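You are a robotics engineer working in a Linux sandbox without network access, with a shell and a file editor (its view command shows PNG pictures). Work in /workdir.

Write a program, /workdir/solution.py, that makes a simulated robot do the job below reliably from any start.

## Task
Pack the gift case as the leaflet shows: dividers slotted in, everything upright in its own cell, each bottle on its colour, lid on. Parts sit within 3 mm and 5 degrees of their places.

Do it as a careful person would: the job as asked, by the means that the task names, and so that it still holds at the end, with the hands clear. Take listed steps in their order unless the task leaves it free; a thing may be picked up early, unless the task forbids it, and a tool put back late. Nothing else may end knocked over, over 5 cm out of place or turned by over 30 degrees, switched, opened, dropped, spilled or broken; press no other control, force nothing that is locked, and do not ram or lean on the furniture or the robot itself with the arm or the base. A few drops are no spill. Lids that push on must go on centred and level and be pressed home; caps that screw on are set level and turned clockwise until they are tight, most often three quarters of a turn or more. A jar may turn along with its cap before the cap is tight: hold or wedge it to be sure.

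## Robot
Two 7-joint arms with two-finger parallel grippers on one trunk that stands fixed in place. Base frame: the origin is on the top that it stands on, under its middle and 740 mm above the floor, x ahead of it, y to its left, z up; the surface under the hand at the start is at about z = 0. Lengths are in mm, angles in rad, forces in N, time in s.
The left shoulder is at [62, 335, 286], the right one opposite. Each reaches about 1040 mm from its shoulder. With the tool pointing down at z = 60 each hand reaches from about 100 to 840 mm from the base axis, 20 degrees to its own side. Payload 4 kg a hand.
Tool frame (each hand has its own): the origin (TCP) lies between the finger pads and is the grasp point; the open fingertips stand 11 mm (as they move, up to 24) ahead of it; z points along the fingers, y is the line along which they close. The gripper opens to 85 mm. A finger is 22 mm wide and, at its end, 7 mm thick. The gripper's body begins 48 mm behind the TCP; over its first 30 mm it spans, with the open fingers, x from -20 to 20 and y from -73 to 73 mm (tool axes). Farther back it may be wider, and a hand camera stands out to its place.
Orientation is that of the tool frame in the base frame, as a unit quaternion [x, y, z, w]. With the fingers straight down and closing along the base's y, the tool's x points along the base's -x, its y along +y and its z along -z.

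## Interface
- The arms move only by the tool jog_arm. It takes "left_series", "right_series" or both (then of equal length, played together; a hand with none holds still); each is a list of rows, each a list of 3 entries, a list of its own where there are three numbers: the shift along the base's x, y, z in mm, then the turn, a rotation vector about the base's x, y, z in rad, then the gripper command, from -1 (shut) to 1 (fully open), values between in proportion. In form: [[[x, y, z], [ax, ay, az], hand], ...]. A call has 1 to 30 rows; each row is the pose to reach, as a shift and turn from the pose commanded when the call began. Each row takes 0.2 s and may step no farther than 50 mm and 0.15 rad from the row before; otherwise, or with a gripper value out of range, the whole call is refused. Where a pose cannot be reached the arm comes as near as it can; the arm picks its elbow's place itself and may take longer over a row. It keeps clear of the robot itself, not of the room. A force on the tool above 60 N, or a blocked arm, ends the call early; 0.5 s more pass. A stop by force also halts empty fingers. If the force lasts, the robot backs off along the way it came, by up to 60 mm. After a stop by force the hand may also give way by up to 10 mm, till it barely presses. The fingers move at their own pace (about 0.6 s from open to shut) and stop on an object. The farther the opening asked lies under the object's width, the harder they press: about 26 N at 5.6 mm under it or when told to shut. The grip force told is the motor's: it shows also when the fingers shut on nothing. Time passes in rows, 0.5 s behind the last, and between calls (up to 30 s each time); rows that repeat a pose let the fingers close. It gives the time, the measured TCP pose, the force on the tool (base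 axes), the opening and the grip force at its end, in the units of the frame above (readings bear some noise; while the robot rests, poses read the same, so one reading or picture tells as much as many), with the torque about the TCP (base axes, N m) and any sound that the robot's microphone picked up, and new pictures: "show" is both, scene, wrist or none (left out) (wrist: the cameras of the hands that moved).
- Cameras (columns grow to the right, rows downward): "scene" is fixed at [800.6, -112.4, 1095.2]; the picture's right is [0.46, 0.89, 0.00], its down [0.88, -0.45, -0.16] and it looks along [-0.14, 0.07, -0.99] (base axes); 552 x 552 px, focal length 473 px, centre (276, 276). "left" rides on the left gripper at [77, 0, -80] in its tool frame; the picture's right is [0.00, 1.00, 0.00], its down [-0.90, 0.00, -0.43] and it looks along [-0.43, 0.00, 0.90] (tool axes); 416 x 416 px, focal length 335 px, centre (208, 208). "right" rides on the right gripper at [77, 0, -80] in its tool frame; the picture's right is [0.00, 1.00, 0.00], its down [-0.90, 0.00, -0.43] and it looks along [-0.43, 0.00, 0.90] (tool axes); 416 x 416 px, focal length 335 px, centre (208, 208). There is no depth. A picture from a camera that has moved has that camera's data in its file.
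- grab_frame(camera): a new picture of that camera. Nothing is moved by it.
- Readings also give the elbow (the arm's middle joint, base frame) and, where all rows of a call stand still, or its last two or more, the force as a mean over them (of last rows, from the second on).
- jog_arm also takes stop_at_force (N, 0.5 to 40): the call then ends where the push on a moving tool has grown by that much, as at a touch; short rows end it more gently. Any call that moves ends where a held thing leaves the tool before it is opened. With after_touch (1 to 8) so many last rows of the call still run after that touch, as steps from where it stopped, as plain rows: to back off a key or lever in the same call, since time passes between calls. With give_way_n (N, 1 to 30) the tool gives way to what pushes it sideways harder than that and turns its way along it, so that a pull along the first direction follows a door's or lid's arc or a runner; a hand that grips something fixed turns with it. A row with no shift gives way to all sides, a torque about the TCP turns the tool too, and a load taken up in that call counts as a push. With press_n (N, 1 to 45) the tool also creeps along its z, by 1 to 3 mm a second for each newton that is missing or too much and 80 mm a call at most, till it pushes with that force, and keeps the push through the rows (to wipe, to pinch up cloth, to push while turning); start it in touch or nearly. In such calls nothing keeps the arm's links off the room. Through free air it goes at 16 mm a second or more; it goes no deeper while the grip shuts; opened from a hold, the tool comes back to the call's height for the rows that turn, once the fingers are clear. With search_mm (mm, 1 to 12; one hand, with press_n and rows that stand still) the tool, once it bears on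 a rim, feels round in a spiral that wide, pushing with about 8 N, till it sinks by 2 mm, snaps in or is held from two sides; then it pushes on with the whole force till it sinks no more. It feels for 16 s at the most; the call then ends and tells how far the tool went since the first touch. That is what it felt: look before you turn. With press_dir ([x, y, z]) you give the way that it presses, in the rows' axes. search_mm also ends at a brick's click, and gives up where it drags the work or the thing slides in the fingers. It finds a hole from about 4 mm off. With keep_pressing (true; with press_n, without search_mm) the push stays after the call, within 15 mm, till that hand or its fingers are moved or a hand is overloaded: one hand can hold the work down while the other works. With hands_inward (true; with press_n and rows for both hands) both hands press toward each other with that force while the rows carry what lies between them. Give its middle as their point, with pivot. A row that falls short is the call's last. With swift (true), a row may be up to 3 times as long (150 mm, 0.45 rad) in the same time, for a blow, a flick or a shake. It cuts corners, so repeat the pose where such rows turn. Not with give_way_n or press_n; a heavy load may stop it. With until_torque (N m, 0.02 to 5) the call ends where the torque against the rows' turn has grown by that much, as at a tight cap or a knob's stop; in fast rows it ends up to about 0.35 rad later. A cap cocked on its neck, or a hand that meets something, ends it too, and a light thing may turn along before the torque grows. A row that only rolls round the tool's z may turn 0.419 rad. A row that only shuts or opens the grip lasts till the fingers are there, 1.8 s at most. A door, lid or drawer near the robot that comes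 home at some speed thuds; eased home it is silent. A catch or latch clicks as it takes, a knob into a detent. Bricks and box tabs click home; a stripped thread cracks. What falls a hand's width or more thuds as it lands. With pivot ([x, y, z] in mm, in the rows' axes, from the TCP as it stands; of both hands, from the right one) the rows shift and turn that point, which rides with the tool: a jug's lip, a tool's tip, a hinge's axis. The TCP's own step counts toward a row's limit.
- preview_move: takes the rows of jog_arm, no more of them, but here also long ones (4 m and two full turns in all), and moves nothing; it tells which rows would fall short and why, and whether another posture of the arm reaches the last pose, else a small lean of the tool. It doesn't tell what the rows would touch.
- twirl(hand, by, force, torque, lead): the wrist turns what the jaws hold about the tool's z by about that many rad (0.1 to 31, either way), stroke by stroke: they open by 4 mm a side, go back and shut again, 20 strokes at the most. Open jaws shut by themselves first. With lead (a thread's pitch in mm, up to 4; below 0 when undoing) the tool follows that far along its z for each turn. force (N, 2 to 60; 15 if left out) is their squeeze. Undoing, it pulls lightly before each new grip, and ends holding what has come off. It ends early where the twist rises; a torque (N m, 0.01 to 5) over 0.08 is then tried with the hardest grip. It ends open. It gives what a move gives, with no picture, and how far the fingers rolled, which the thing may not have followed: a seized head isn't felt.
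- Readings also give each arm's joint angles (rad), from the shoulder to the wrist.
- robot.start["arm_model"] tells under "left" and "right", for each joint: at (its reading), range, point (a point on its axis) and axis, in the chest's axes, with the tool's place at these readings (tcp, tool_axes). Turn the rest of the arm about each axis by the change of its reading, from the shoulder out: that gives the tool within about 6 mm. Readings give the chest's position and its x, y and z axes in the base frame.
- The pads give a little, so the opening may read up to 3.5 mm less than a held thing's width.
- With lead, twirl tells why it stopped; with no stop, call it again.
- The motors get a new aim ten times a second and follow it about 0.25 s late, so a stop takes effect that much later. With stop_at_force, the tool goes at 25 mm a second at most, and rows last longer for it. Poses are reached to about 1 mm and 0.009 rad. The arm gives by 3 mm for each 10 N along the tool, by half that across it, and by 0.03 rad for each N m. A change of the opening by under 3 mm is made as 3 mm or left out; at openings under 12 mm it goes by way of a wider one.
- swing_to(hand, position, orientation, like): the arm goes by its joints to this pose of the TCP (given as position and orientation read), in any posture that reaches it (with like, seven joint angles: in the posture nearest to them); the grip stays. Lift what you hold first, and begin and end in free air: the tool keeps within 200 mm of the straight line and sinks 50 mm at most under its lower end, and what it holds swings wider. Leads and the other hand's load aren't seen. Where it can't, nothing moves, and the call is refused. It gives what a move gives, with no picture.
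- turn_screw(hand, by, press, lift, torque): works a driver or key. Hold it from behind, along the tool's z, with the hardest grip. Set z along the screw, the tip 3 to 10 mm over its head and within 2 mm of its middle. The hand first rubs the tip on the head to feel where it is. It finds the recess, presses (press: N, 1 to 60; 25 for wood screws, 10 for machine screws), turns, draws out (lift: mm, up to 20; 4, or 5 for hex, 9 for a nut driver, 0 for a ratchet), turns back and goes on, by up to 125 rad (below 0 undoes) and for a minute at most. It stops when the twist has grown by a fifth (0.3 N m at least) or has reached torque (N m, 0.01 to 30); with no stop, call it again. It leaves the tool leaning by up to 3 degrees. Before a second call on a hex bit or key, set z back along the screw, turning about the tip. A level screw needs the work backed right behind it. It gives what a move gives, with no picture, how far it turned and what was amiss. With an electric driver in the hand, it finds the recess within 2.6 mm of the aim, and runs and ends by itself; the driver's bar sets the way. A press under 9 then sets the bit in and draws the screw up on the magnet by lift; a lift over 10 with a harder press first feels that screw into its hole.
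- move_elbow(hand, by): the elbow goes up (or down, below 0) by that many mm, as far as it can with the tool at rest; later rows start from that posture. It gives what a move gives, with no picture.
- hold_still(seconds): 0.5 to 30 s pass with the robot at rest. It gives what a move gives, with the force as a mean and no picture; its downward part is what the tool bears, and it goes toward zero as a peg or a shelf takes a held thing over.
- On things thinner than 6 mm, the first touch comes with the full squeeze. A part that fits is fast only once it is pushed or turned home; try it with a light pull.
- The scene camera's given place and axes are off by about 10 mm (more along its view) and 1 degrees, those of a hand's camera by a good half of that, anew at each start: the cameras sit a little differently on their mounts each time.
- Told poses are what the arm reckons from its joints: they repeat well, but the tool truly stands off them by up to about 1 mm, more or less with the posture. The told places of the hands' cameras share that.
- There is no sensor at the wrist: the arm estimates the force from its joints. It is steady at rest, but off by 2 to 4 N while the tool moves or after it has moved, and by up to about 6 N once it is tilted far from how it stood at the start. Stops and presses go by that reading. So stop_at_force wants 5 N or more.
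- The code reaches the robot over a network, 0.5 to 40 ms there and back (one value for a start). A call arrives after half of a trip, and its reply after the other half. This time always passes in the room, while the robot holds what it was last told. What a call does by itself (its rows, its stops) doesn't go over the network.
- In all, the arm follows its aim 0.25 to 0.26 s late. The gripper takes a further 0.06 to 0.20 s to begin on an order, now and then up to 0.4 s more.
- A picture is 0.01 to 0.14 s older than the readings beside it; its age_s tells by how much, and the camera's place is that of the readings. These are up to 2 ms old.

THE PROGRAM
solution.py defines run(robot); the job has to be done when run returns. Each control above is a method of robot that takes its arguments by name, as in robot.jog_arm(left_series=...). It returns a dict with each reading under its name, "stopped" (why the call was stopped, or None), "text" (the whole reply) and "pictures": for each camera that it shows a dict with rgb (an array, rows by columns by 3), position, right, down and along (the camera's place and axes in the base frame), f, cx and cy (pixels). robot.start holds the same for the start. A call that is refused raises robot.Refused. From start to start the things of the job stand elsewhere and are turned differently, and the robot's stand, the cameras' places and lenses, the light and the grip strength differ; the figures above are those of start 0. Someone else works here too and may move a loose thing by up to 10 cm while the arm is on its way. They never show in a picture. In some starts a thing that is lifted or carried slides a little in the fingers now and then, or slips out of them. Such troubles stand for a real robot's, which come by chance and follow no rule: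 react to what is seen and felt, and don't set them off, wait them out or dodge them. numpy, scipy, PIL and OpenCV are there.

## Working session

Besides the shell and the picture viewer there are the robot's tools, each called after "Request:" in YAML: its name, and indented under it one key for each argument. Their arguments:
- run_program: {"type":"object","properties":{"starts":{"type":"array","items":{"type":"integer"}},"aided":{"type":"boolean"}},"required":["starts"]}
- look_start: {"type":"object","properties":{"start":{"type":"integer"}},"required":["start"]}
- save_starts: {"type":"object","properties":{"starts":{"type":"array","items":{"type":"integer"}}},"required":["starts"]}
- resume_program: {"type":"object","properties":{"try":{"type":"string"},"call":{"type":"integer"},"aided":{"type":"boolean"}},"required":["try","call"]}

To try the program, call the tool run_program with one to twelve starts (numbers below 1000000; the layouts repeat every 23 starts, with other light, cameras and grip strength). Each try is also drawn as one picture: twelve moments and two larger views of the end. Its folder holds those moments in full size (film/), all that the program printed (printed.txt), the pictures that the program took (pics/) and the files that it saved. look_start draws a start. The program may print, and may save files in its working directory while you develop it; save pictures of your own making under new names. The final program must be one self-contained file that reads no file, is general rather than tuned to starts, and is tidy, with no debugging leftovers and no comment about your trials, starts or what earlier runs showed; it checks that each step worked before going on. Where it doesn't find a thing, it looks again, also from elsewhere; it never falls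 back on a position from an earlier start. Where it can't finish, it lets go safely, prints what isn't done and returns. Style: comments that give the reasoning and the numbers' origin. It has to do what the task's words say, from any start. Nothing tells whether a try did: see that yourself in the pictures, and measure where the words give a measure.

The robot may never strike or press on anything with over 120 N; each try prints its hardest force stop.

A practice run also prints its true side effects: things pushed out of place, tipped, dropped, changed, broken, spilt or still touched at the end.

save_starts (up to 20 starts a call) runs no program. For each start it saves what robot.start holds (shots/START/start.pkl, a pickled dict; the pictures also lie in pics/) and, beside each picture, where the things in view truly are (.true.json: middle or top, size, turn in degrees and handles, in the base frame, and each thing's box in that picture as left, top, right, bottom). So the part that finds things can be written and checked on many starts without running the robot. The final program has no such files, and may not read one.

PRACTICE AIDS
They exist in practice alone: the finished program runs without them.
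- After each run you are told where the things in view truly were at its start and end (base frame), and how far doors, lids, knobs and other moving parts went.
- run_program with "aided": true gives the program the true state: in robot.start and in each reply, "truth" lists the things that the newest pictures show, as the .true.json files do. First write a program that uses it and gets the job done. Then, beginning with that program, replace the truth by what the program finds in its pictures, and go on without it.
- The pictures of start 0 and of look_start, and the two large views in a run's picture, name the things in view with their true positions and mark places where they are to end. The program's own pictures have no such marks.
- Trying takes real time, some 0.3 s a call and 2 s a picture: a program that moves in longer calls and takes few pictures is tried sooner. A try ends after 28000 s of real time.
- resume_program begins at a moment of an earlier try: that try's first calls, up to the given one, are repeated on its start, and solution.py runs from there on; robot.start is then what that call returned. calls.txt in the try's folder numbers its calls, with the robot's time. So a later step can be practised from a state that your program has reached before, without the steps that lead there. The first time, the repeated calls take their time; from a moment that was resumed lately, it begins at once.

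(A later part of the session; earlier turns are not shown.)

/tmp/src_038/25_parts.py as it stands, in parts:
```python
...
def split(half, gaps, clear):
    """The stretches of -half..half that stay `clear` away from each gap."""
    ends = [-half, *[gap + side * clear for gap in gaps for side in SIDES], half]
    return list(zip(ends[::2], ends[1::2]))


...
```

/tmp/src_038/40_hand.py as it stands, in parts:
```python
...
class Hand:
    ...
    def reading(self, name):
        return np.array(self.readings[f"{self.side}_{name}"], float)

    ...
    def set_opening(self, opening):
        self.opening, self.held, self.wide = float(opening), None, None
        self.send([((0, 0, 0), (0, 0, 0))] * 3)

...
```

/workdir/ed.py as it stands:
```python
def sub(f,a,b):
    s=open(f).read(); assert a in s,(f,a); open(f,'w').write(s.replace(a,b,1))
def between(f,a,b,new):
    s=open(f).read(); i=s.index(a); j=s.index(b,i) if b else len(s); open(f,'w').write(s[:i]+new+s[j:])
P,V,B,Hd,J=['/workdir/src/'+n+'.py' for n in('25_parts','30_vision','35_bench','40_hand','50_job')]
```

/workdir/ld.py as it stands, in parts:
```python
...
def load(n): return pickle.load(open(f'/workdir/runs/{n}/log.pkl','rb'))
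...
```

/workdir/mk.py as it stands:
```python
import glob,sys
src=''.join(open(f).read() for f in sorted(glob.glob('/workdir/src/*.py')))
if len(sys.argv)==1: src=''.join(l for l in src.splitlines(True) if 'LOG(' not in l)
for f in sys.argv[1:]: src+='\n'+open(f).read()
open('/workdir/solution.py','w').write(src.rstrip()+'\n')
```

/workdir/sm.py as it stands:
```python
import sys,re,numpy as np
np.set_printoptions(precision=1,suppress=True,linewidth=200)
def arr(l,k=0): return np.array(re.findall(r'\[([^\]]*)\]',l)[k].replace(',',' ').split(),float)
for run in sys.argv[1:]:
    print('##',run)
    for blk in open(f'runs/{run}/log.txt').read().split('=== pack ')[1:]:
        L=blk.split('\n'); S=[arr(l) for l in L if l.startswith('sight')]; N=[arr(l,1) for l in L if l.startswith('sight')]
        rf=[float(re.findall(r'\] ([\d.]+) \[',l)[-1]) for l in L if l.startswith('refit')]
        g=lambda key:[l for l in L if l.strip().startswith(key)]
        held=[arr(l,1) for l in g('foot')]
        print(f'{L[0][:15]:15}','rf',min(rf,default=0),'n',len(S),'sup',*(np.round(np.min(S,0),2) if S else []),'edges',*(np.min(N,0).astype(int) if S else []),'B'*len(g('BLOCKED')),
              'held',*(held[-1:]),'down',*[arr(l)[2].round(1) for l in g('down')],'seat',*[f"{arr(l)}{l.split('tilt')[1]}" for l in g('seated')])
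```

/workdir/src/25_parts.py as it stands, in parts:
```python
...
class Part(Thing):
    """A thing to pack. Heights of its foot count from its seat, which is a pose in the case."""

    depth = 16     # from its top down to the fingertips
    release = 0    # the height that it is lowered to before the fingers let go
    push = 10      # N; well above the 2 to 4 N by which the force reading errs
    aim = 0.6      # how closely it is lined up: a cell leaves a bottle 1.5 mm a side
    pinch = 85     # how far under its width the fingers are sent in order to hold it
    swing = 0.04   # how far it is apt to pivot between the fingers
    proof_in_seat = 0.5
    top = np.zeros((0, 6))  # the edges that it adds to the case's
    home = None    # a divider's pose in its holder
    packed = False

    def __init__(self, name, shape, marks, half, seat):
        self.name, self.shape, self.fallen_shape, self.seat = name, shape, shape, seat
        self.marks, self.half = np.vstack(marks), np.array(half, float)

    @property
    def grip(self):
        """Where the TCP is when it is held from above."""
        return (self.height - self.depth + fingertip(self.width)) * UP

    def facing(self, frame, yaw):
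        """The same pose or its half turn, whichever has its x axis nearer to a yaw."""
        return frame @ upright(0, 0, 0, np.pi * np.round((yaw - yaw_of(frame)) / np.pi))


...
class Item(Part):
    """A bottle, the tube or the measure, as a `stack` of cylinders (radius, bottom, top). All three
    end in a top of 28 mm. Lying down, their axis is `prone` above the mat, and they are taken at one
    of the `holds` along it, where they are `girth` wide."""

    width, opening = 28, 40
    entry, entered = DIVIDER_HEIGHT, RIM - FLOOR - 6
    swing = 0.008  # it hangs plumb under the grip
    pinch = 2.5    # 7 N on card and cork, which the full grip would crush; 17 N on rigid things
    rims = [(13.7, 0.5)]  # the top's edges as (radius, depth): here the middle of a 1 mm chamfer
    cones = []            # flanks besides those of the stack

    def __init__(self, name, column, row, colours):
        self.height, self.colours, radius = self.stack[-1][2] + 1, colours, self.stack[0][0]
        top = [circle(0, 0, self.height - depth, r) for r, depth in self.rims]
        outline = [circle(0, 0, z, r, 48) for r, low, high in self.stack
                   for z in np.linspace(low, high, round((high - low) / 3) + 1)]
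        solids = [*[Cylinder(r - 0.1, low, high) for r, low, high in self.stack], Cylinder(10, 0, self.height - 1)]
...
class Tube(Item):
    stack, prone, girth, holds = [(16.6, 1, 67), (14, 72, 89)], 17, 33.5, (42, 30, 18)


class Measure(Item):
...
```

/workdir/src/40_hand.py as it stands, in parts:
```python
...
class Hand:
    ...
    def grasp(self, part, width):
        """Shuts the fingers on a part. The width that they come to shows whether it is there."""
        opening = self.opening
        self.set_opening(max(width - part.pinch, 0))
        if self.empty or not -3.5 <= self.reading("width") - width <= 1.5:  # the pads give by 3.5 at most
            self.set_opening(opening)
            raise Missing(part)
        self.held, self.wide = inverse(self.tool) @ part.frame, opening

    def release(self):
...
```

```bash
cd /workdir; python - <<'E'
from ed import *
sub(Hd,'''        """Shuts the fingers on a part. The width that they come to shows whether it is there."""
        opening = self.opening
        self.set_opening(max(width - part.pinch, 0))
''','''        """Shuts the fingers on a part. The width that they come to shows whether it is there.
        Grippers differ in strength, so they tighten by their least step until the hold is firm."""
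        opening = self.opening
        for pinch in part.pinch + np.array([0, 3, 6]):
            self.set_opening(max(width - pinch, 0))
            if self.reading("grip_force") > part.firm:
                break
''')
sub(P,'''    pinch = 85     # how far under its width the fingers are sent in order to hold it
''','''    pinch = 85     # how far under its width the fingers are first sent in order to hold it
    firm = 12      # N; the least grip that it is lifted with
''')
sub(P,'''    pinch = 2.5    # 7 N on card and cork, which the full grip would crush; 17 N on rigid things
''','''    pinch = 2.5    # so that the fingers do not snap at its top and upset it, should it slip
''')
sub(P,'''16.6, 1, 67), (14, 72, 89)], 17, 33.5, (42, 30, 18)
''','''16.6, 1, 67), (14, 72, 89)], 17, 33.5, (42, 30, 18)
    firm = 5  # it is light, and a hard grip would crush its card and cork
''')
E
python mk.py devwrap.py; python sm.py 038_start200 038_start201 038_start204 038_start211 | cut -c1-150 | head -75; grep -c BLOCKED runs/038*/log.txt
```

```text
## 038_start200
long divider    rf 0.82 n 6 sup 0.9 0.9 0.96 0.68 edges 412 104 300 211  held [-8.  -0.1 64.3] down -0.1 seat [ 0.3 -0.4  0.7] 6
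short divider 1 rf 0.92 n 4 sup 0.95 0.73 0.87 0.74 edges 305 93 338 99  held [ 0.5 -0.2 64.4] down 16.7 seat [-0.5  0.1 -0. ] 5
short divider 2 rf 0.84 n 4 sup 0.95 0.78 0.83 0.72 edges 419 97 369 97  held [ 0.6 -0.2 65.4] down 17.2 seat [ 0.2  0.4 -0.5] 3
short divider 3 rf 0.97 n 4 sup 0.98 0.79 0.74 0.76 edges 400 97 397 96  held [ 0.4 -0.3 65.1] down 16.9 seat [-0.5  0.3 -0.7] 3
short divider 4 rf 0.95 n 5 sup 0.92 0.78 0.7 0.63 edges 298 92 429 100  held [-0.1 -0.2 64.1] down 16.2 seat [ 0.8  0.1 -0.6] 11
measure         rf 0.79 n 3 sup 0.8 0.7 edges 676 105  held [-0.4  0.  93.5] down -0.5 seat [-0.3  0.9  0. ] 0
recipe tube     rf 0.66 n 3 sup 0.78 0.79 edges 629 115  held [ 1.6  0.1 95.3] down 1.6 seat [ 0.2 -1.1  0. ] 0
green bottle    rf 0.68 n 3 sup 0.86 0.88 edges 446 102  held [  0.7  -0.  100.5] down 0.3 seat [-0.3 -0.3  0. ] 0
yellow bottle   rf 0.75 n 3 sup 0.83 0.84 edges 549 104  held [  1.   -0.4 100.5] down 0.5 seat [-0.5 -0.2  0. ] 0
orange bottle   rf 0.94 n 3 sup 0.94 0.91 edges 483 105  held [  1.4   0.1 100.5] down 0.6 seat [-0.6 -0.1  0. ] 0
red bottle      rf 0.89 n 3 sup 0.81 0.85 edges 370 106  held [  0.3   0.1 100.4] down 0.5 seat [-0.1 -0.1  0. ] 0
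blue bottle     rf 0.84 n 3 sup 0.81 0.85 edges 350 108  held [  0.4  -0.  100.8] down 0.2 seat [-0.4 -0.   0. ] 0
purple bottle   rf 0.72 n 4 sup 0.79 0.85 edges 419 106  held [  1.2   0.5 100.2] down 0.2 seat [-0.  -0.3  0. ] 0
brown bottle    rf 0.68 n 3 sup 0.75 0.84 edges 272 108  held [-10.2  -0.4  99.1] down 0.6 seat [-0.1 -0.3  0. ] 0
cream bottle    rf 0.71 n 3 sup 0.79 0.8 edges 215 111  held [ 1.7  0.5 99.5] down 1.2 seat [-0.8  0.4  0. ] 0 [0.1 0.7 0. ] 0 [ 0.8 -0.1  0. ] 0 [ 0.
lid             rf 0.97 n 4 sup 0.0 0.89 0.94 0.97 edges 0 66 66 337  held [  0.4  -0.2 103.7] down -1.3 seat [-1.1  0.  -1.1] 2
## 038_start201
long divider    rf 0.84 n 4 sup 0.87 0.81 0.96 0.92 edges 386 91 294 226  held [ 0.4  0.2 64.5] down -0.8 seat [ 0.   0.2 -0.8] 5
short divider 1 rf 0.88 n 4 sup 0.88 0.83 0.96 0.84 edges 291 94 361 103  held [ 1.2  0.2 63.9] down 16.9 seat [ 0.1  0.2 -0.5] 6
short divider 2 rf 0.94 n 4 sup 0.94 0.77 0.97 0.74 edges 399 92 365 103  held [-0.1  0.2 64.9] down 16.4 seat [-0.  -0.1 -0.1] 5
short divider 3 rf 0.83 n 4 sup 0.93 0.74 0.97 0.84 edges 376 92 400 99  held [ 0.1  0.1 64.7] down 16.2 seat [-0.2 -0.  -0.3] 3
short divider 4 rf 0.8 n 4 sup 0.83 0.77 0.98 0.79 edges 308 92 423 99  held [ 0.2  0.1 64.8] down 16.2 seat [-0.1  0.1 -0.1] 5
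measure         rf 0.79 n 3 sup 0.97 0.71 edges 629 104  held [ 1.4  0.  91.8] down 1.0 seat [-0.4  0.4  0. ] 0
recipe tube     rf 0.87 n 3 sup 0.95 0.8 edges 584 114  held [ 0.4 -0.6 94.6] down 1.2 seat [-1.  -0.6  0. ] 0
green bottle    rf 0.89 n 3 sup 0.89 0.92 edges 406 87  held [ 1.1  0.2 99.5] down 0.8 seat [0.6 0.2 0. ] 0
yellow bottle   rf 0.88 n 3 sup 0.92 0.89 edges 487 87  held [ 0.7 -0.  99.4] down 1.1 seat [-0.2 -0.4  0. ] 0
orange bottle   rf 0.92 n 3 sup 0.94 0.89 edges 453 123  held [ 0.9 -0.  99. ] down 0.9 seat [-0.7  0.2  0. ] 0
red bottle      rf 0.93 n 3 sup 0.93 0.92 edges 351 123  held [ 0.6 -0.1 99. ] down 0.4 seat [-0.1  0.3  0. ] 0
blue bottle     rf 0.81 n 3 sup 0.94 0.81 edges 328 85  held [ 0.5  0.6 99. ] down 1.2 seat [-0.4 -0.   0. ] 0
purple bottle   rf 0.79 n 3 sup 0.96 0.85 edges 379 85  held [ -0.1  -0.6 100. ] down 0.8 seat [-0.4  0.1  0. ] 0
brown bottle    rf 0.83 n 3 sup 0.93 0.93 edges 365 99  held [ -8.8  -0.  100. ] down 0.6 seat [-0.1 -0.   0. ] 0
cream bottle    rf 0.69 n 3 sup 0.95 0.83 edges 123 114  held [-10.    0.1 100.1] down 0.7 seat [0.6 0.3 0. ] 0 [-0.6  0.5  0. ] 0 [-0.2  0.1  0. ] 0 
lid             rf 0.9 n 4 sup 0.0 1.0 0.95 0.98 edges 0 61 61 346  held [ -0.8   0.2 104.5] down -1.2 seat [-0.1 -0.5 -1. ] 2
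## 038_start204
long divider    rf 0.86 n 4 sup 0.89 0.85 0.95 0.9 edges 360 78 295 225  held [ 0.4  0.3 63.9] down -0.0 seat [ 0.4  0.3 -0.3] 5
short divider 1 rf 0.82 n 5 sup 0.8 0.76 0.97 0.8 edges 282 93 343 99  held [ 0.8 -0.  64.1] down 16.6 seat [ 0.1 -0.2 -0.3] 5
short divider 2 rf 0.76 n 4 sup 0.95 0.72 0.96 0.71 edges 379 91 360 99  held [-0.3  0.  64.2] down 17.0 seat [ 0.1 -0.6 -0.3] 5
short divider 3 rf 0.82 n 4 sup 0.95 0.86 0.98 0.82 edges 413 95 397 99  held [ 0.2  0.1 69. ] down 16.5 seat [-0.4 -0.2 -0.2] 2
short divider 4 rf 0.86 n 5 sup 0.93 0.81 0.93 0.79 edges 312 91 424 97  held [ 0.9  0.  64.4] down 16.7 seat [-0.4  0.3 -0.3] 1
measure         rf 0.88 n 3 sup 0.92 0.8 edges 655 99  held [-0.6 -0.1 91.7] down 0.6 seat [0.6 0.9 0. ] 0
recipe tube     rf 0.85 n 3 sup 0.91 0.88 edges 625 118  held [ 1.8 -0.3 96.8] down 1.0 seat [-0.1 -0.7  0. ] 0
green bottle    rf 0.89 n 3 sup 0.9 0.94 edges 422 121  held [ 1.7 -0.3 99.4] down 0.9 seat [ 0.8 -0.1  0. ] 0
yellow bottle   rf 0.88 n 3 sup 0.91 0.86 edges 512 117  held [ 0.9 -0.1 99.7] down 0.6 seat [-0.3  0.1  0. ] 0
orange bottle   rf 0.39 n 0 sup edges  held down seat
orange bottle   rf 0.9 n 3 sup 0.89 0.88 edges 468 123  held [ 1.7  0.2 99.2] down 1.3 seat [-0.3 -0.   0. ] 0
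red bottle      rf 0.91 n 3 sup 0.94 0.87 edges 376 120  held [  0.4   0.2 100.3] down 0.5 seat [-0.2  0.9  0. ] 0
blue bottle     rf 0.79 n 4 sup 0.87 0.88 edges 354 122  held [ 0.8 -0.6 99.9] down 1.1 seat [-0.2  0.1  0. ] 0
purple bottle   rf 0.75 n 3 sup 0.9 0.89 edges 417 121  held [  1.5  -0.7 100.6] down 0.5 seat [-0.7 -0.5  0. ] 0
brown bottle    rf 0.87 n 3 sup 0.9 0.92 edges 344 125  held [  1.2  -0.  104.4] down 1.0 seat [-0.4 -0.4  0. ] 0
cream bottle    rf 0.69 n 4 sup 0.93 0.88 edges 235 126  held [-0.8 -0.2 98.2] down 2.7 seat [-0.1  0.1  0. ] 0 [0.6 0.8 0. ] 0 [ 0.7 -0.   0. ] 0 [0.
lid             rf 0.84 n 4 sup 0.0 1.0 0.97 0.98 edges 0 55 66 356  held [  0.9   0.1 103.5] down -0.4 seat [-0.1 -0.  -0.4] 1
## 038_start211
long divider    rf 0.94 n 4 sup 0.89 0.98 0.98 0.9 edges 393 91 294 225  held [ 0.2  0.2 64.6] down 0.1 seat [0.6 0.  0.4] 2
short divider 1 rf 0.91 n 4 sup 0.9 0.96 0.98 0.85 edges 309 97 341 97  held [ 0.1 -0.1 68.8] down 17.0 seat [-0.3  0.6 -0.5] 4
short divider 2 rf 0.95 n 4 sup 0.9 0.94 0.96 0.75 edges 433 80 363 97  held [ 0.6  0.  70.1] down 17.1 seat [-0.2 -0.  -0.5] 1
short divider 3 rf 0.95 n 4 sup 0.91 0.95 0.96 0.77 edges 399 74 398 97  held [ 0.6 -0.1 66.8] down 16.7 seat [ 0.2  0.6 -0.6] 3
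short divider 4 rf 0.9 n 4 sup 0.88 0.97 0.94 0.79 edges 306 74 423 99  held [ 0.9  0.  64.6] down 16.5 seat [-0.5 -0.3 -0.2] 6
measure         rf 0.84 n 3 sup 0.9 0.82 edges 658 101  held [ 0.1 -0.  92.4] down -0.2 seat [-0.6  0.3  0. ] 0
recipe tube     rf 0.66 n 3 sup 0.91 0.91 edges 627 112  held [ 1.1 -0.1 95.4] down 1.7 seat [-0.2 -0.4  0. ] 0
green bottle    rf 0.36 n 0 sup edges  held down seat
green bottle    rf 0.76 n 3 sup 0.91 0.96 edges 430 101  held [  1.1  -0.  100.5] down 1.6 seat [0.4 0.6 0. ] 0
yellow bottle   rf 0.87 n 3 sup 0.92 0.9 edges 526 105  held [  2.9  -0.2 102.1] down 0.9 seat [-0.5  0.9  0. ] 0
orange bottle   rf 0.9 n 4 sup 0.9 0.82 edges 479 104  held [  0.8  -0.6 100.7] down 0.4 seat [ 0.6 -0.1  0. ] 0
red bottle      rf 0.89 n 3 sup 0.92 0.87 edges 379 103  held [-0.2 -0.3 99.2] down 1.1 seat [0.6 0.7 0. ] 0
blue bottle     rf 0.76 n 3 sup 0.88 0.89 edges 356 103  held [ 0.6  0.2 99.9] down 0.5 seat [-0.9  0.4  0. ] 0
purple bottle   rf 0.72 n 3 sup 0.89 0.94 edges 431 102  held [  1.2  -0.  100. ] down 0.6 seat [-0.1 -0.3  0. ] 0
brown bottle    rf 0.85 n 3 sup 0.88 0.89 edges 279 111  held [ 0.6 -0.6 99.6] down 1.4 seat [ 0.3 -0.8  0. ] 0
cream bottle    rf 0.71 n 3 sup 0.85 0.9 edges 234 108  held [ 1.5 -0.3 98.4] down 2.1 seat [-0.1  0.   0. ] 0 [-0.5  0.5  0. ] 0 [-0.   0.2  0. ] 0 [
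lid             rf 0.91 n 4 sup 0.0 1.0 0.93 0.96 edges 0 60 62 343  held [  1.3   0.1 104.1] down -0.5 seat [ 0.8 -0.5 -0.5] 1
runs/038_start200/log.txt:0
runs/038_start201/log.txt:0
runs/038_start202/log.txt:0
runs/038_start203/log.txt:0
runs/038_start204/log.txt:0
runs/038_start205/log.txt:0
runs/038_start206/log.txt:1
runs/038_start207/log.txt:0
runs/038_start208/log.txt:1
runs/038_start209/log.txt:0
runs/038_start210/log.txt:0
runs/038_start211/log.txt:0
```

Request:
run_program:
  starts: [202,144,148,124,103,109]

```text
start 202: the program ran to its end; ended at 1333 s after 565 calls; force stops 0; side effects: none; picture: runs/040_start202/film.png
truly, at the start (base frame, mm): long divider middle [510.0, -170.0, 36.0], turned 90.0 degrees; short divider middle [610.0, -235.0, 36.0], turned 90.0 degrees; short divider middle [610.0, -105.0, 36.0], turned 90.0 degrees; short divider middle [560.0, -235.0, 36.0], turned 90.0 degrees; short divider middle [560.0, -105.0, 36.0], turned 90.0 degrees; cherry gift bottle middle [562.0, 379.0, 55.0], turned -136.0 degrees; ginger gift bottle middle [602.0, 232.0, 55.0], turned 157.0 degrees; lemon gift bottle middle [388.0, 520.0, 55.0], turned 106.0 degrees; mint gift bottle middle [628.0, 525.0, 55.0], turned 56.0 degrees; vanilla gift bottle middle [461.0, 473.0, 55.0], turned -3.0 degrees; cinnamon gift bottle middle [348.0, 107.0, 55.0], turned -135.0 degrees; elderberry gift bottle middle [565.0, 451.0, 55.0], turned 79.0 degrees; lavender gift bottle middle [335.0, 250.0, 55.0], turned -95.0 degrees; recipe tube middle [495.0, 540.0, 53.0], turned -87.0 degrees; bar measure middle [647.0, 401.0, 51.0], turned -75.0 degrees; gift case lid middle [400.0, -170.0, 56.0], turned 90.0 degrees
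truly, at the end (base frame, mm): gift case lid middle [476.0, 120.0, 84.0], turned -90.0 degrees; tape dispenser middle [500.0, 750.0, 196.0], turned -90.0 degrees; stapler arm middle [290.0, 758.0, 201.0], turned to -0.0 degrees (shut 0.0, open 9.0); stapler middle [290.0, 760.0, 176.0], turned -100.0 degrees; cheesecloth middle [220.0, -309.0, 28.0], its own corners [[236.0, -290.0, 9.0], [277.0, -201.0, 5.0], [244.0, -373.0, 30.0], [180.0, -457.0, 1.0]], 21% lying open; gift case middle [475.0, 120.0, 33.0], turned 90.0 degrees
truly, parts that move: stapler arm turns from 0 (shut) to 9 (open) degrees: -0 at the start, -0 to -0 on the way, -0 at the end
Starting over with the short divider 3: it slipped out of the fingers.
The case is packed and closed.

start 144: the program ran to its end; ended at 1415 s after 580 calls; force stops 0; side effects: none; picture: runs/040_start144/film.png
truly, at the start (base frame, mm): long divider middle [560.0, -370.0, 36.0], turned 90.0 degrees; short divider middle [660.0, -435.0, 36.0], turned 90.0 degrees; short divider middle [660.0, -305.0, 36.0], turned 90.0 degrees; short divider middle [610.0, -435.0, 36.0], turned 90.0 degrees; short divider middle [610.0, -305.0, 36.0], turned 90.0 degrees; cherry gift bottle middle [696.0, 235.0, 55.0], turned -12.0 degrees; ginger gift bottle middle [626.0, -47.0, 55.0], turned 9.0 degrees; lemon gift bottle middle [453.0, 260.0, 55.0], turned 20.0 degrees; mint gift bottle middle [646.0, 333.0, 55.0], turned 6.0 degrees; vanilla gift bottle middle [570.0, 215.0, 55.0], turned 161.0 degrees; cinnamon gift bottle middle [430.0, -30.0, 55.0], turned -101.0 degrees; elderberry gift bottle middle [635.0, 170.0, 55.0], turned 56.0 degrees; lavender gift bottle middle [391.0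, 64.0, 55.0], turned -5.0 degrees; recipe tube middle [510.0, 334.0, 53.0], turned -107.0 degrees; bar measure middle [635.0, 240.0, 51.0], turned 90.0 degrees; gift case lid middle [450.0, -370.0, 56.0], turned 90.0 degrees
truly, at the end (base frame, mm): gift case lid middle [526.0, -79.0, 84.0], turned -90.0 degrees; tape dispenser middle [550.0, 550.0, 196.0], turned -90.0 degrees; cheesecloth middle [270.0, -509.0, 28.0], its own corners [[286.0, -491.0, 9.0], [327.0, -401.0, 5.0], [294.0, -574.0, 30.0], [230.0, -657.0, 1.0]], 21% lying open
Starting over with the recipe tube: it slipped out of the fingers.
The case is packed and closed.

start 148: the program ran to its end; ended at 1223 s after 553 calls; force stops 0; side effects: none; picture: runs/040_start148/film.png
truly, at the start (base frame, mm): long divider middle [560.0, -370.0, 36.0], turned 90.0 degrees; short divider middle [660.0, -435.0, 36.0], turned 90.0 degrees; short divider middle [660.0, -305.0, 36.0], turned 90.0 degrees; short divider middle [610.0, -435.0, 36.0], turned 90.0 degrees; short divider middle [610.0, -305.0, 36.0], turned 90.0 degrees; cherry gift bottle middle [545.0, 170.0, 55.0], turned 100.0 degrees; ginger gift bottle middle [624.0, -88.0, 55.0], turned 109.0 degrees; lemon gift bottle middle [395.0, 192.0, 55.0], turned -116.0 degrees; mint gift bottle middle [606.0, 344.0, 55.0], turned -144.0 degrees; vanilla gift bottle middle [618.0, 234.0, 55.0], turned 107.0 degrees; cinnamon gift bottle middle [569.0, 79.0, 55.0], turned 20.0 degrees; elderberry gift bottle middle [661.0, 166.0, 55.0], turned 174.0 degrees; lavender gift bottle middle [657.0, 86.0, 55.0], turned 12.0 degrees; recipe tube middle [480.0, 311.0, 53.0], turned 47.0 degrees; bar measure middle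 [682.0, 242.0, 51.0], turned 39.0 degrees; gift case lid middle [450.0, -370.0, 56.0], turned 90.0 degrees
truly, at the end (base frame, mm): gift case lid middle [526.0, -80.0, 84.0], turned -90.0 degrees; cheesecloth middle [270.0, -509.0, 28.0], its own corners [[286.0, -491.0, 9.0], [327.0, -401.0, 5.0], [294.0, -574.0, 30.0], [230.0, -657.0, 1.0]], 21% lying open
Starting over with the red bottle: it slipped out of the fingers.
The case is packed and closed.

start 124: the program ran to its end; ended at 1118 s after 518 calls; force stops 0; side effects: none; picture: runs/040_start124/film.png
truly, at the start (base frame, mm): long divider middle [510.0, -320.0, 36.0], turned 90.0 degrees; short divider middle [610.0, -385.0, 36.0], turned 90.0 degrees; short divider middle [610.0, -255.0, 36.0], turned 90.0 degrees; short divider middle [560.0, -385.0, 36.0], turned 90.0 degrees; short divider middle [560.0, -255.0, 36.0], turned 90.0 degrees; cherry gift bottle middle [646.0, 289.0, 55.0], turned -139.0 degrees; ginger gift bottle middle [633.0, -1.0, 55.0], turned -159.0 degrees; lemon gift bottle middle [345.0, 244.0, 55.0], turned -158.0 degrees; mint gift bottle middle [602.0, 362.0, 55.0], turned 157.0 degrees; vanilla gift bottle middle [495.0, 290.0, 55.0], turned 111.0 degrees; cinnamon gift bottle middle [347.0, 174.0, 55.0], turned -72.0 degrees; elderberry gift bottle middle [565.0, 293.0, 55.0], turned -155.0 degrees; lavender gift bottle middle [340.0, -59.0, 55.0], turned -108.0 degrees; recipe tube middle [451.0, 374.0, 53.0], turned -179.0 degrees; bar measure middle [428.0, 299.0, 51.0], turned 69.0 degrees; gift case lid middle [400.0, -320.0, 56.0], turned 90.0 degrees
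truly, at the end (base frame, mm): gift case lid middle [476.0, -30.0, 84.0], turned 90.0 degrees; cheesecloth middle [220.0, -459.0, 28.0], its own corners [[236.0, -440.0, 9.0], [277.0, -351.0, 5.0], [244.0, -523.0, 30.0], [180.0, -607.0, 1.0]], 21% lying open
Starting over with the blue bottle: it slipped out of the fingers.
The case is packed and closed.

start 103: the program ran to its end; ended at 1192 s after 559 calls; force stops 0; side effects: none; picture: runs/040_start103/film.png
truly, at the start (base frame, mm): long divider middle [510.0, -220.0, 36.0], turned 90.0 degrees; short divider middle [610.0, -285.0, 36.0], turned 90.0 degrees; short divider middle [610.0, -155.0, 36.0], turned 90.0 degrees; short divider middle [560.0, -285.0, 36.0], turned 90.0 degrees; short divider middle [560.0, -155.0, 36.0], turned 90.0 degrees; cherry gift bottle middle [495.0, 320.0, 55.0], turned 100.0 degrees; ginger gift bottle middle [638.0, 167.0, 55.0], turned 120.0 degrees; lemon gift bottle middle [378.0, 369.0, 55.0], turned -158.0 degrees; mint gift bottle middle [541.0, 480.0, 55.0], turned -56.0 degrees; vanilla gift bottle middle [628.0, 390.0, 55.0], turned 37.0 degrees; cinnamon gift bottle middle [349.0, 276.0, 55.0], turned 107.0 degrees; elderberry gift bottle middle [608.0, 18.0, 55.0], turned 145.0 degrees; lavender gift bottle middle [373.0, 135.0, 55.0], turned 22.0 degrees; recipe tube middle [427.0, 470.0, 53.0], turned 154.0 degrees; bar measure middle [554.0, 392.0, 51.0], turned -176.0 degrees; gift case lid middle [400.0, -220.0, 56.0], turned 90.0 degrees
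truly, at the end (base frame, mm): gift case lid middle [476.0, 71.0, 84.0], turned -90.0 degrees; cheesecloth middle [220.0, -359.0, 28.0], its own corners [[236.0, -340.0, 9.0], [277.0, -251.0, 5.0], [244.0, -423.0, 30.0], [180.0, -507.0, 1.0]], 21% lying open
Starting over with the short divider 3: it slipped out of the fingers.
The case is packed and closed.

start 109: the program ran to its end; ended at 1527 s after 729 calls; force stops 0; side effects: none; picture: runs/040_start109/film.png
truly, at the start (base frame, mm): long divider middle [560.0, -370.0, 36.0], turned 90.0 degrees; short divider middle [660.0, -435.0, 36.0], turned 90.0 degrees; short divider middle [660.0, -305.0, 36.0], turned 90.0 degrees; short divider middle [610.0, -435.0, 36.0], turned 90.0 degrees; short divider middle [610.0, -305.0, 36.0], turned 90.0 degrees; cherry gift bottle middle [498.0, 174.0, 55.0], turned 16.0 degrees; ginger gift bottle middle [639.0, -108.0, 55.0], turned -33.0 degrees; mint gift bottle middle [466.0, 339.0, 55.0], turned -45.0 degrees; vanilla gift bottle middle [669.0, 286.0, 55.0], turned 39.0 degrees; cinnamon gift bottle middle [678.0, -12.0, 55.0], turned 25.0 degrees; elderberry gift bottle middle [670.0, 179.0, 55.0], turned 100.0 degrees; lavender gift bottle middle [413.0, 59.0, 55.0], turned -83.0 degrees; recipe tube middle [578.0, 331.0, 53.0], turned 146.0 degrees; bar measure middle [605.0, 242.0, 51.0], turned 100.0 degrees; gift case lid middle [450.0, -370.0, 56.0], turned 90.0 degrees; gift case middle [525.0, -80.0, 33.0], turned 90.0 degrees
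truly, at the end (base frame, mm): gift case lid middle [526.0, -80.0, 84.0], turned -90.0 degrees; cheesecloth middle [270.0, -509.0, 28.0], its own corners [[286.0, -491.0, 9.0], [327.0, -401.0, 5.0], [294.0, -574.0, 30.0], [230.0, -657.0, 1.0]], 21% lying open
truly, parts that move: stapler arm turns from 0 (shut) to 9 (open) degrees: -0 at the start, -0 to -0 on the way, -0 at the end
Starting over with the red bottle: it slipped out of the fingers.
Starting over with the blue bottle: it slipped out of the fingers.
Starting over with the blue bottle: it slipped out of the fingers.
Starting over with the purple bottle: it slipped out of the fingers.
The case is packed and closed.
```

```bash
cd /workdir; grep -H "^grip\|^fallen\|BLOCKED" runs/040*/log.txt | cut -c1-140; cat runs/040_start202/pics/$(ls runs/040_start202/pics | grep json | tail -1) | head -c 500; cat > vf.py <<'E'
"""pre-lid inspection picture of each run"""
import sys,glob,json,numpy as np,cv2
tiles=[]
for d in sorted(g for a in sys.argv[1:] for g in glob.glob(f'/workdir/runs/{a}*')):
    best=None; seq=[]
    for f in sorted(glob.glob(d+'/pics/*.json'),key=lambda f:int(f.split('/')[-1].split('_')[0])):
        j=json.load(open(f)); j=j.get('camera',j) if isinstance(j.get('camera'),dict) else j
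        ok='right' in f.split('/')[-1] and 275<j['position'][2]<295 and abs(j['along'][2]+0.966)<0.012
        seq=seq+[f] if ok else []
        if len(seq)==2: best=f
    im=cv2.imread(best.replace('.json','.png'))[0:400,90:330].copy()
    cv2.putText(im,d.split('start')[1],(3,18),0,0.6,(255,255,255),2); tiles.append(im)
while len(tiles)%6: tiles.append(np.zeros_like(tiles[0]))
cv2.imwrite('/workdir/v/a.png',np.vstack([np.hstack(tiles[i:i+6]) for i in range(0,len(tiles),6)]))
E
python vf.py 038 040
```

```text
runs/040_start144/log.txt:   BLOCKED
runs/040_start144/log.txt:   BLOCKED
runs/040_start144/log.txt:   BLOCKED
runs/040_start144/log.txt:   BLOCKED
runs/040_start144/log.txt:   BLOCKED
{"position": [630.6, 295.3, 317.5], "right": [0.7655, -0.6435, -0.0002], "down": [-0.3592, -0.4276, 0.8295], "along": [-0.5338, -0.635, -0.5584], "f": 334.8, "cx": 208.0, "cy": 208.0, "age_s": 0.043}Traceback (most recent call last):
  File "/workdir/vf.py", line 11, in <module>
    im=cv2.imread(best.replace('.json','.png'))[0:400,90:330].copy()
                  ^^^^^^^^^^^^
AttributeError: 'NoneType' object has no attribute 'replace'
```

View /workdir/v/a.png

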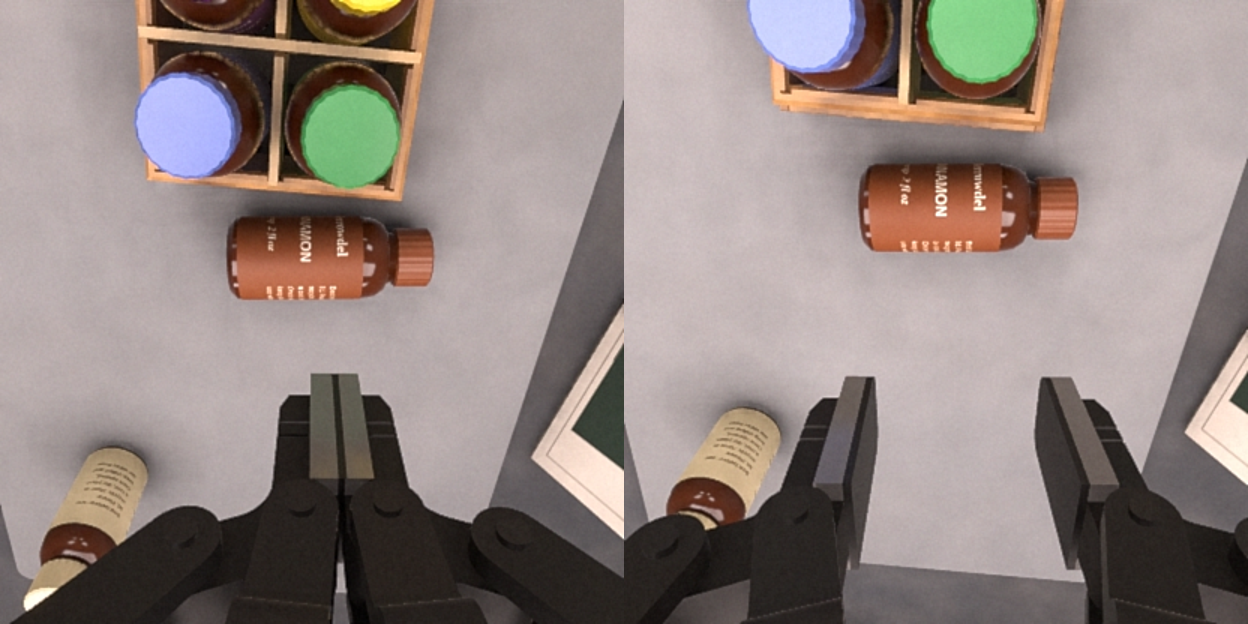

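```bash
cd /workdir; ls runs/040_start202/pics | wc -l; ls runs/040_start202/pics | tail -30 | grep json | while read f; do echo $f $(cut -c1-45 runs/040_start202/pics/$f) $(grep -o '"along[^]]*' runs/040_start202/pics/$f); done; python sm.py 040_start144 | cut -c1-150; grep -v "^  #\|settle" runs/040_start144/log.txt | awk '/=== pack/{c=0} {a[NR]=$0} /BLOCKED/{print a[NR-4]; print a[NR-3]; print a[NR-2]; print a[NR-1]; print}' | cut -c1-170
```

```text
374
573_left.json {"position": [546.3, 81.0, 253.9], "right": [ "along": [-0.2806, -0.2814, -0.9176
578_right.json {"position": [366.2, 123.3, 279.0], "right": "along": [0.439, 0.006, -0.8985
580_right.json {"position": [477.6, 226.9, 279.7], "right": "along": [-0.0031, -0.4403, -0.8978
582_right.json {"position": [582.4, 115.9, 279.0], "right": "along": [-0.4483, 0.0025, -0.8939
584_right.json {"position": [470.0, 12.2, 279.8], "right": [ "along": [-0.0028, 0.4408, -0.8976
589_right.json {"position": [407.9, -61.8, 376.7], "right": "along": [-0.0029, -0.43, -0.9029
592_right.json {"position": [407.8, -62.3, 219.7], "right": "along": [-0.0033, -0.4303, -0.9026
602_right.json {"position": [474.4, 41.1, 308.1], "right": [ "along": [0.0015, 0.4294, -0.9031
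603_left.json {"position": [630.6, 295.3, 317.5], "right": "along": [-0.5338, -0.6349, -0.5585
605_right.json {"position": [474.9, 41.7, 248.7], "right": [ "along": [0.0016, 0.4296, -0.9031
606_left.json {"position": [630.6, 295.3, 317.4], "right": "along": [-0.5339, -0.635, -0.5584
608_right.json {"position": [474.6, 41.6, 235.9], "right": [ "along": [0.0013, 0.4295, -0.903
609_left.json {"position": [630.6, 295.3, 317.5], "right": "along": [-0.5338, -0.635, -0.5584
613_right.json {"position": [475.0, 42.1, 260.5], "right": [ "along": [0.0001, 0.4304, -0.9027
614_left.json {"position": [630.6, 295.3, 317.5], "right": "along": [-0.5338, -0.635, -0.5584
## 040_start144
long divider    rf 0.81 n 4 sup 0.83 0.74 0.94 0.86 edges 387 91 293 226  held [-0.8  0.2 64.6] down -0.3 seat [0.3 0.1 0. ] 5
short divider 1 rf 0.9 n 4 sup 0.82 0.73 0.97 0.73 edges 272 92 359 100  held [ 0.8 -0.  63.7] down 16.8 seat [-0.6 -0.2 -0.6] 7
short divider 2 rf 0.87 n 4 sup 0.84 0.68 0.91 0.74 edges 399 96 362 99  held [ 0.5  0.1 66. ] down 16.5 seat [-0.4 -0.4 -0.6] 13
short divider 3 rf 0.81 n 5 sup 0.86 0.65 0.85 0.73 edges 433 98 394 99  held [ 0.5  0.1 69.7] down 16.9 seat [-0.4 -0.4 -0.3] 19
short divider 4 rf 0.87 n 4 sup 0.84 0.64 0.77 0.72 edges 322 95 422 99  held [ 0.6 -0.  65. ] down 16.7 seat [-0.5 -0.   0.1] 8
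measure         rf 0.85 n 3 sup 0.78 0.69 edges 643 111  held [ 0.  -0.4 93.5] down -0.4 seat [-0.1  0.9  0. ] 0
recipe tube     rf 0.33 n 0 sup edges  held down seat
recipe tube     rf 0.62 n 18 sup 0.84 0.72 edges 586 107 BBBBB held [ 1.1 -0.1 94.3] down 1.6 seat [ 1.  -0.8  0. ] 0
green bottle    rf 0.76 n 3 sup 0.83 0.92 edges 424 87  held [  0.2  -0.  100.7] down -0.1 seat [0.5 0.2 0. ] 0
yellow bottle   rf 0.77 n 3 sup 0.87 0.84 edges 515 84  held [ 1.9 -0.2 98.7] down 1.4 seat [0.8 0.2 0. ] 0
orange bottle   rf 0.83 n 3 sup 0.83 0.85 edges 444 123  held [ 0.5  0.2 99.5] down 0.8 seat [ 0.3 -0.6  0. ] 0
red bottle      rf 0.83 n 4 sup 0.88 0.89 edges 352 89  held [  1.1  -0.2 100.6] down 0.3 seat [-0.3  0.9  0. ] 0
blue bottle     rf 0.82 n 3 sup 0.72 0.89 edges 327 89  held [ -0.   -0.3 100.7] down -0.1 seat [ 0.5 -0.6  0. ] 0
purple bottle   rf 0.7 n 3 sup 0.81 0.85 edges 387 86  held [ 1.6 -0.  99.4] down 0.8 seat [ 0.7 -0.6  0. ] 0
brown bottle    rf 0.8 n 3 sup 0.82 0.82 edges 342 126  held [  0.6  -0.1 100.8] down 0.0 seat [-0.   0.1  0. ] 0
cream bottle    rf 0.66 n 3 sup 0.89 0.76 edges 122 108  held [-8.9 -0.4 98.5] down 1.1 seat [0.5 1.1 0. ] 0 [0.2 0.8 0. ] 0 [ 0.8 -0.7  0. ] 0 [0.5 0
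lid             rf 0.84 n 4 sup 0.0 0.9 0.79 0.97 edges 0 50 60 343  held [  1.3  -0.1 104.3] down -1.2 seat [ 0.5 -0.2 -1.1] 1
sight 0 sup [0.87 0.72] [661 112] dcase [ 0.02 -0.02  0.57] 0.2 dpart [-0.43  0.23  1.29] [ 3. -0.  0.]
   foot [-0.55 -0.39 62.44] tilt 2 held [ 0.22  0.45 95.06]
sight 0 sup [0.84 0.77] [591 118] dcase [-0.07 -0.08  0.24] -0.3 dpart [0.42 0.37 0.66] [ 2. 40. -0.]
   foot [-2.56 -2.38 38.22] tilt 38 held [ 3.12  0.47 94.78]
   BLOCKED
sight 0 sup [0.91 0.78] [664 112] dcase [ 0.39 -0.07  0.52] 0.3 dpart [-0.1   0.05 -0.13] [ 4. -4.  0.]
   foot [ 0.15  0.84 62.3 ] tilt 4 held [ 0.44  0.27 94.8 ]
sight 0 sup [0.86 0.72] [587 125] dcase [-0.12  0.11  0.41] 0.5 dpart [0.43 0.29 0.33] [ 1. 40. -0.]
   foot [-2.36 -1.4  38.28] tilt 36 held [ 3.35  0.34 94.72]
   BLOCKED
sight 0 sup [0.89 0.78] [661 113] dcase [-0.05  0.03  0.51] -0.1 dpart [ 0.06 -0.12  0.5 ] [ 4. -1.  0.]
   foot [ 0.38  0.58 62.04] tilt 5 held [ 0.22  0.3  94.96]
sight 0 sup [0.87 0.77] [586 125] dcase [-0.25  0.05  0.3 ] 0.5 dpart [0.14 0.11 0.33] [ 1. 39. -0.]
   foot [-1.14 -2.16 37.81] tilt 35 held [ 3.11  0.24 94.79]
   BLOCKED
sight 0 sup [0.88 0.76] [667 112] dcase [ 0.45 -0.02  0.53] 0.1 dpart [-0.15 -0.01  1.  ] [ 4.  1. -0.]
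   foot [-0.55  0.26 61.78] tilt 4 held [ 0.31  0.2  94.92]
sight 0 sup [0.85 0.75] [592 120] dcase [-0.45  0.15  0.31] 0.8 dpart [0.18 0.14 0.33] [ 1. 40. -0.]
   foot [-2.74 -1.77 38.35] tilt 36 held [ 3.31  0.27 94.65]
   BLOCKED
sight 0 sup [0.87 0.82] [667 113] dcase [ 0.03 -0.03  0.27] 0.1 dpart [ 0.   -0.04  0.7 ] [ 4.  0. -0.]
   foot [ 0.35  1.2  62.69] tilt 5 held [ 0.35  0.2  94.61]
sight 0 sup [0.87 0.75] [588 122] dcase [0.12 0.14 0.52] -0.7 dpart [0.1  0.34 0.81] [ 1. 39. -0.]
   foot [-2.39 -1.38 37.63] tilt 33 held [ 3.3   0.2  94.68]
   BLOCKED
```

```bash
cd /workdir && ls && wc -l src/* && cat vf.py
```

```text
aided0.py
aided1.py
ba0.py
cal.pkl
cal2.pkl
cal3.pkl
cap.py
col.pkl
dev.py
devwrap.py
e1.py
e10.py
e11.py
e12.py
e13.py
e14.py
e15.py
e16.py
e2.py
e3.py
e4.py
e5.py
e6.py
e7.py
e8.py
e9.py
e_sq.py
e_state.py
ed.py
geo.py
ld.py
lg.py
mk.py
montage.py
mot.py
pics
runs
sh.py
shots
show.py
sm.py
solution.py
src
st.py
start0
t1.py
t10.py
t11.py
t12.py
t13.py
t14.py
t15.py
t16.py
t17.py
t18.py
t19.py
t2.py
t20.py
t21.py
t22.py
t23.py
t24.py
t25.py
t26.py
t3.py
t30.py
t31.py
t32.py
t33.py
t34.py
t35.py
t36.py
t37.py
t38.py
t39.py
t4.py
t40.py
t41.py
t42.py
t43.py
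t44.py
t45.py
t46.py
t47.py
t48.py
t49.py
t5.py
t50.py
t51.py
t52.py
t53.py
t54.py
t55.py
t6.py
t7.py
t8.py
t9.py
v
vf.py
xs.py
   79 src/10_geometry.py
  124 src/20_shapes.py
  245 src/25_parts.py
  220 src/30_vision.py
  346 src/35_bench.py
  239 src/40_hand.py
  543 src/50_job.py
 1796 total
"""pre-lid inspection picture of each run"""
import sys,glob,json,numpy as np,cv2
tiles=[]
for d in sorted(g for a in sys.argv[1:] for g in glob.glob(f'/workdir/runs/{a}*')):
    best=None; seq=[]
    for f in sorted(glob.glob(d+'/pics/*.json'),key=lambda f:int(f.split('/')[-1].split('_')[0])):
        j=json.load(open(f)); j=j.get('camera',j) if isinstance(j.get('camera'),dict) else j
        ok='right' in f.split('/')[-1] and 275<j['position'][2]<295 and abs(j['along'][2]+0.966)<0.012
        seq=seq+[f] if ok else []
        if len(seq)==2: best=f
    im=cv2.imread(best.replace('.json','.png'))[0:400,90:330].copy()
    cv2.putText(im,d.split('start')[1],(3,18),0,0.6,(255,255,255),2); tiles.append(im)
while len(tiles)%6: tiles.append(np.zeros_like(tiles[0]))
cv2.imwrite('/workdir/v/a.png',np.vstack([np.hstack(tiles[i:i+6]) for i in range(0,len(tiles),6)]))
```

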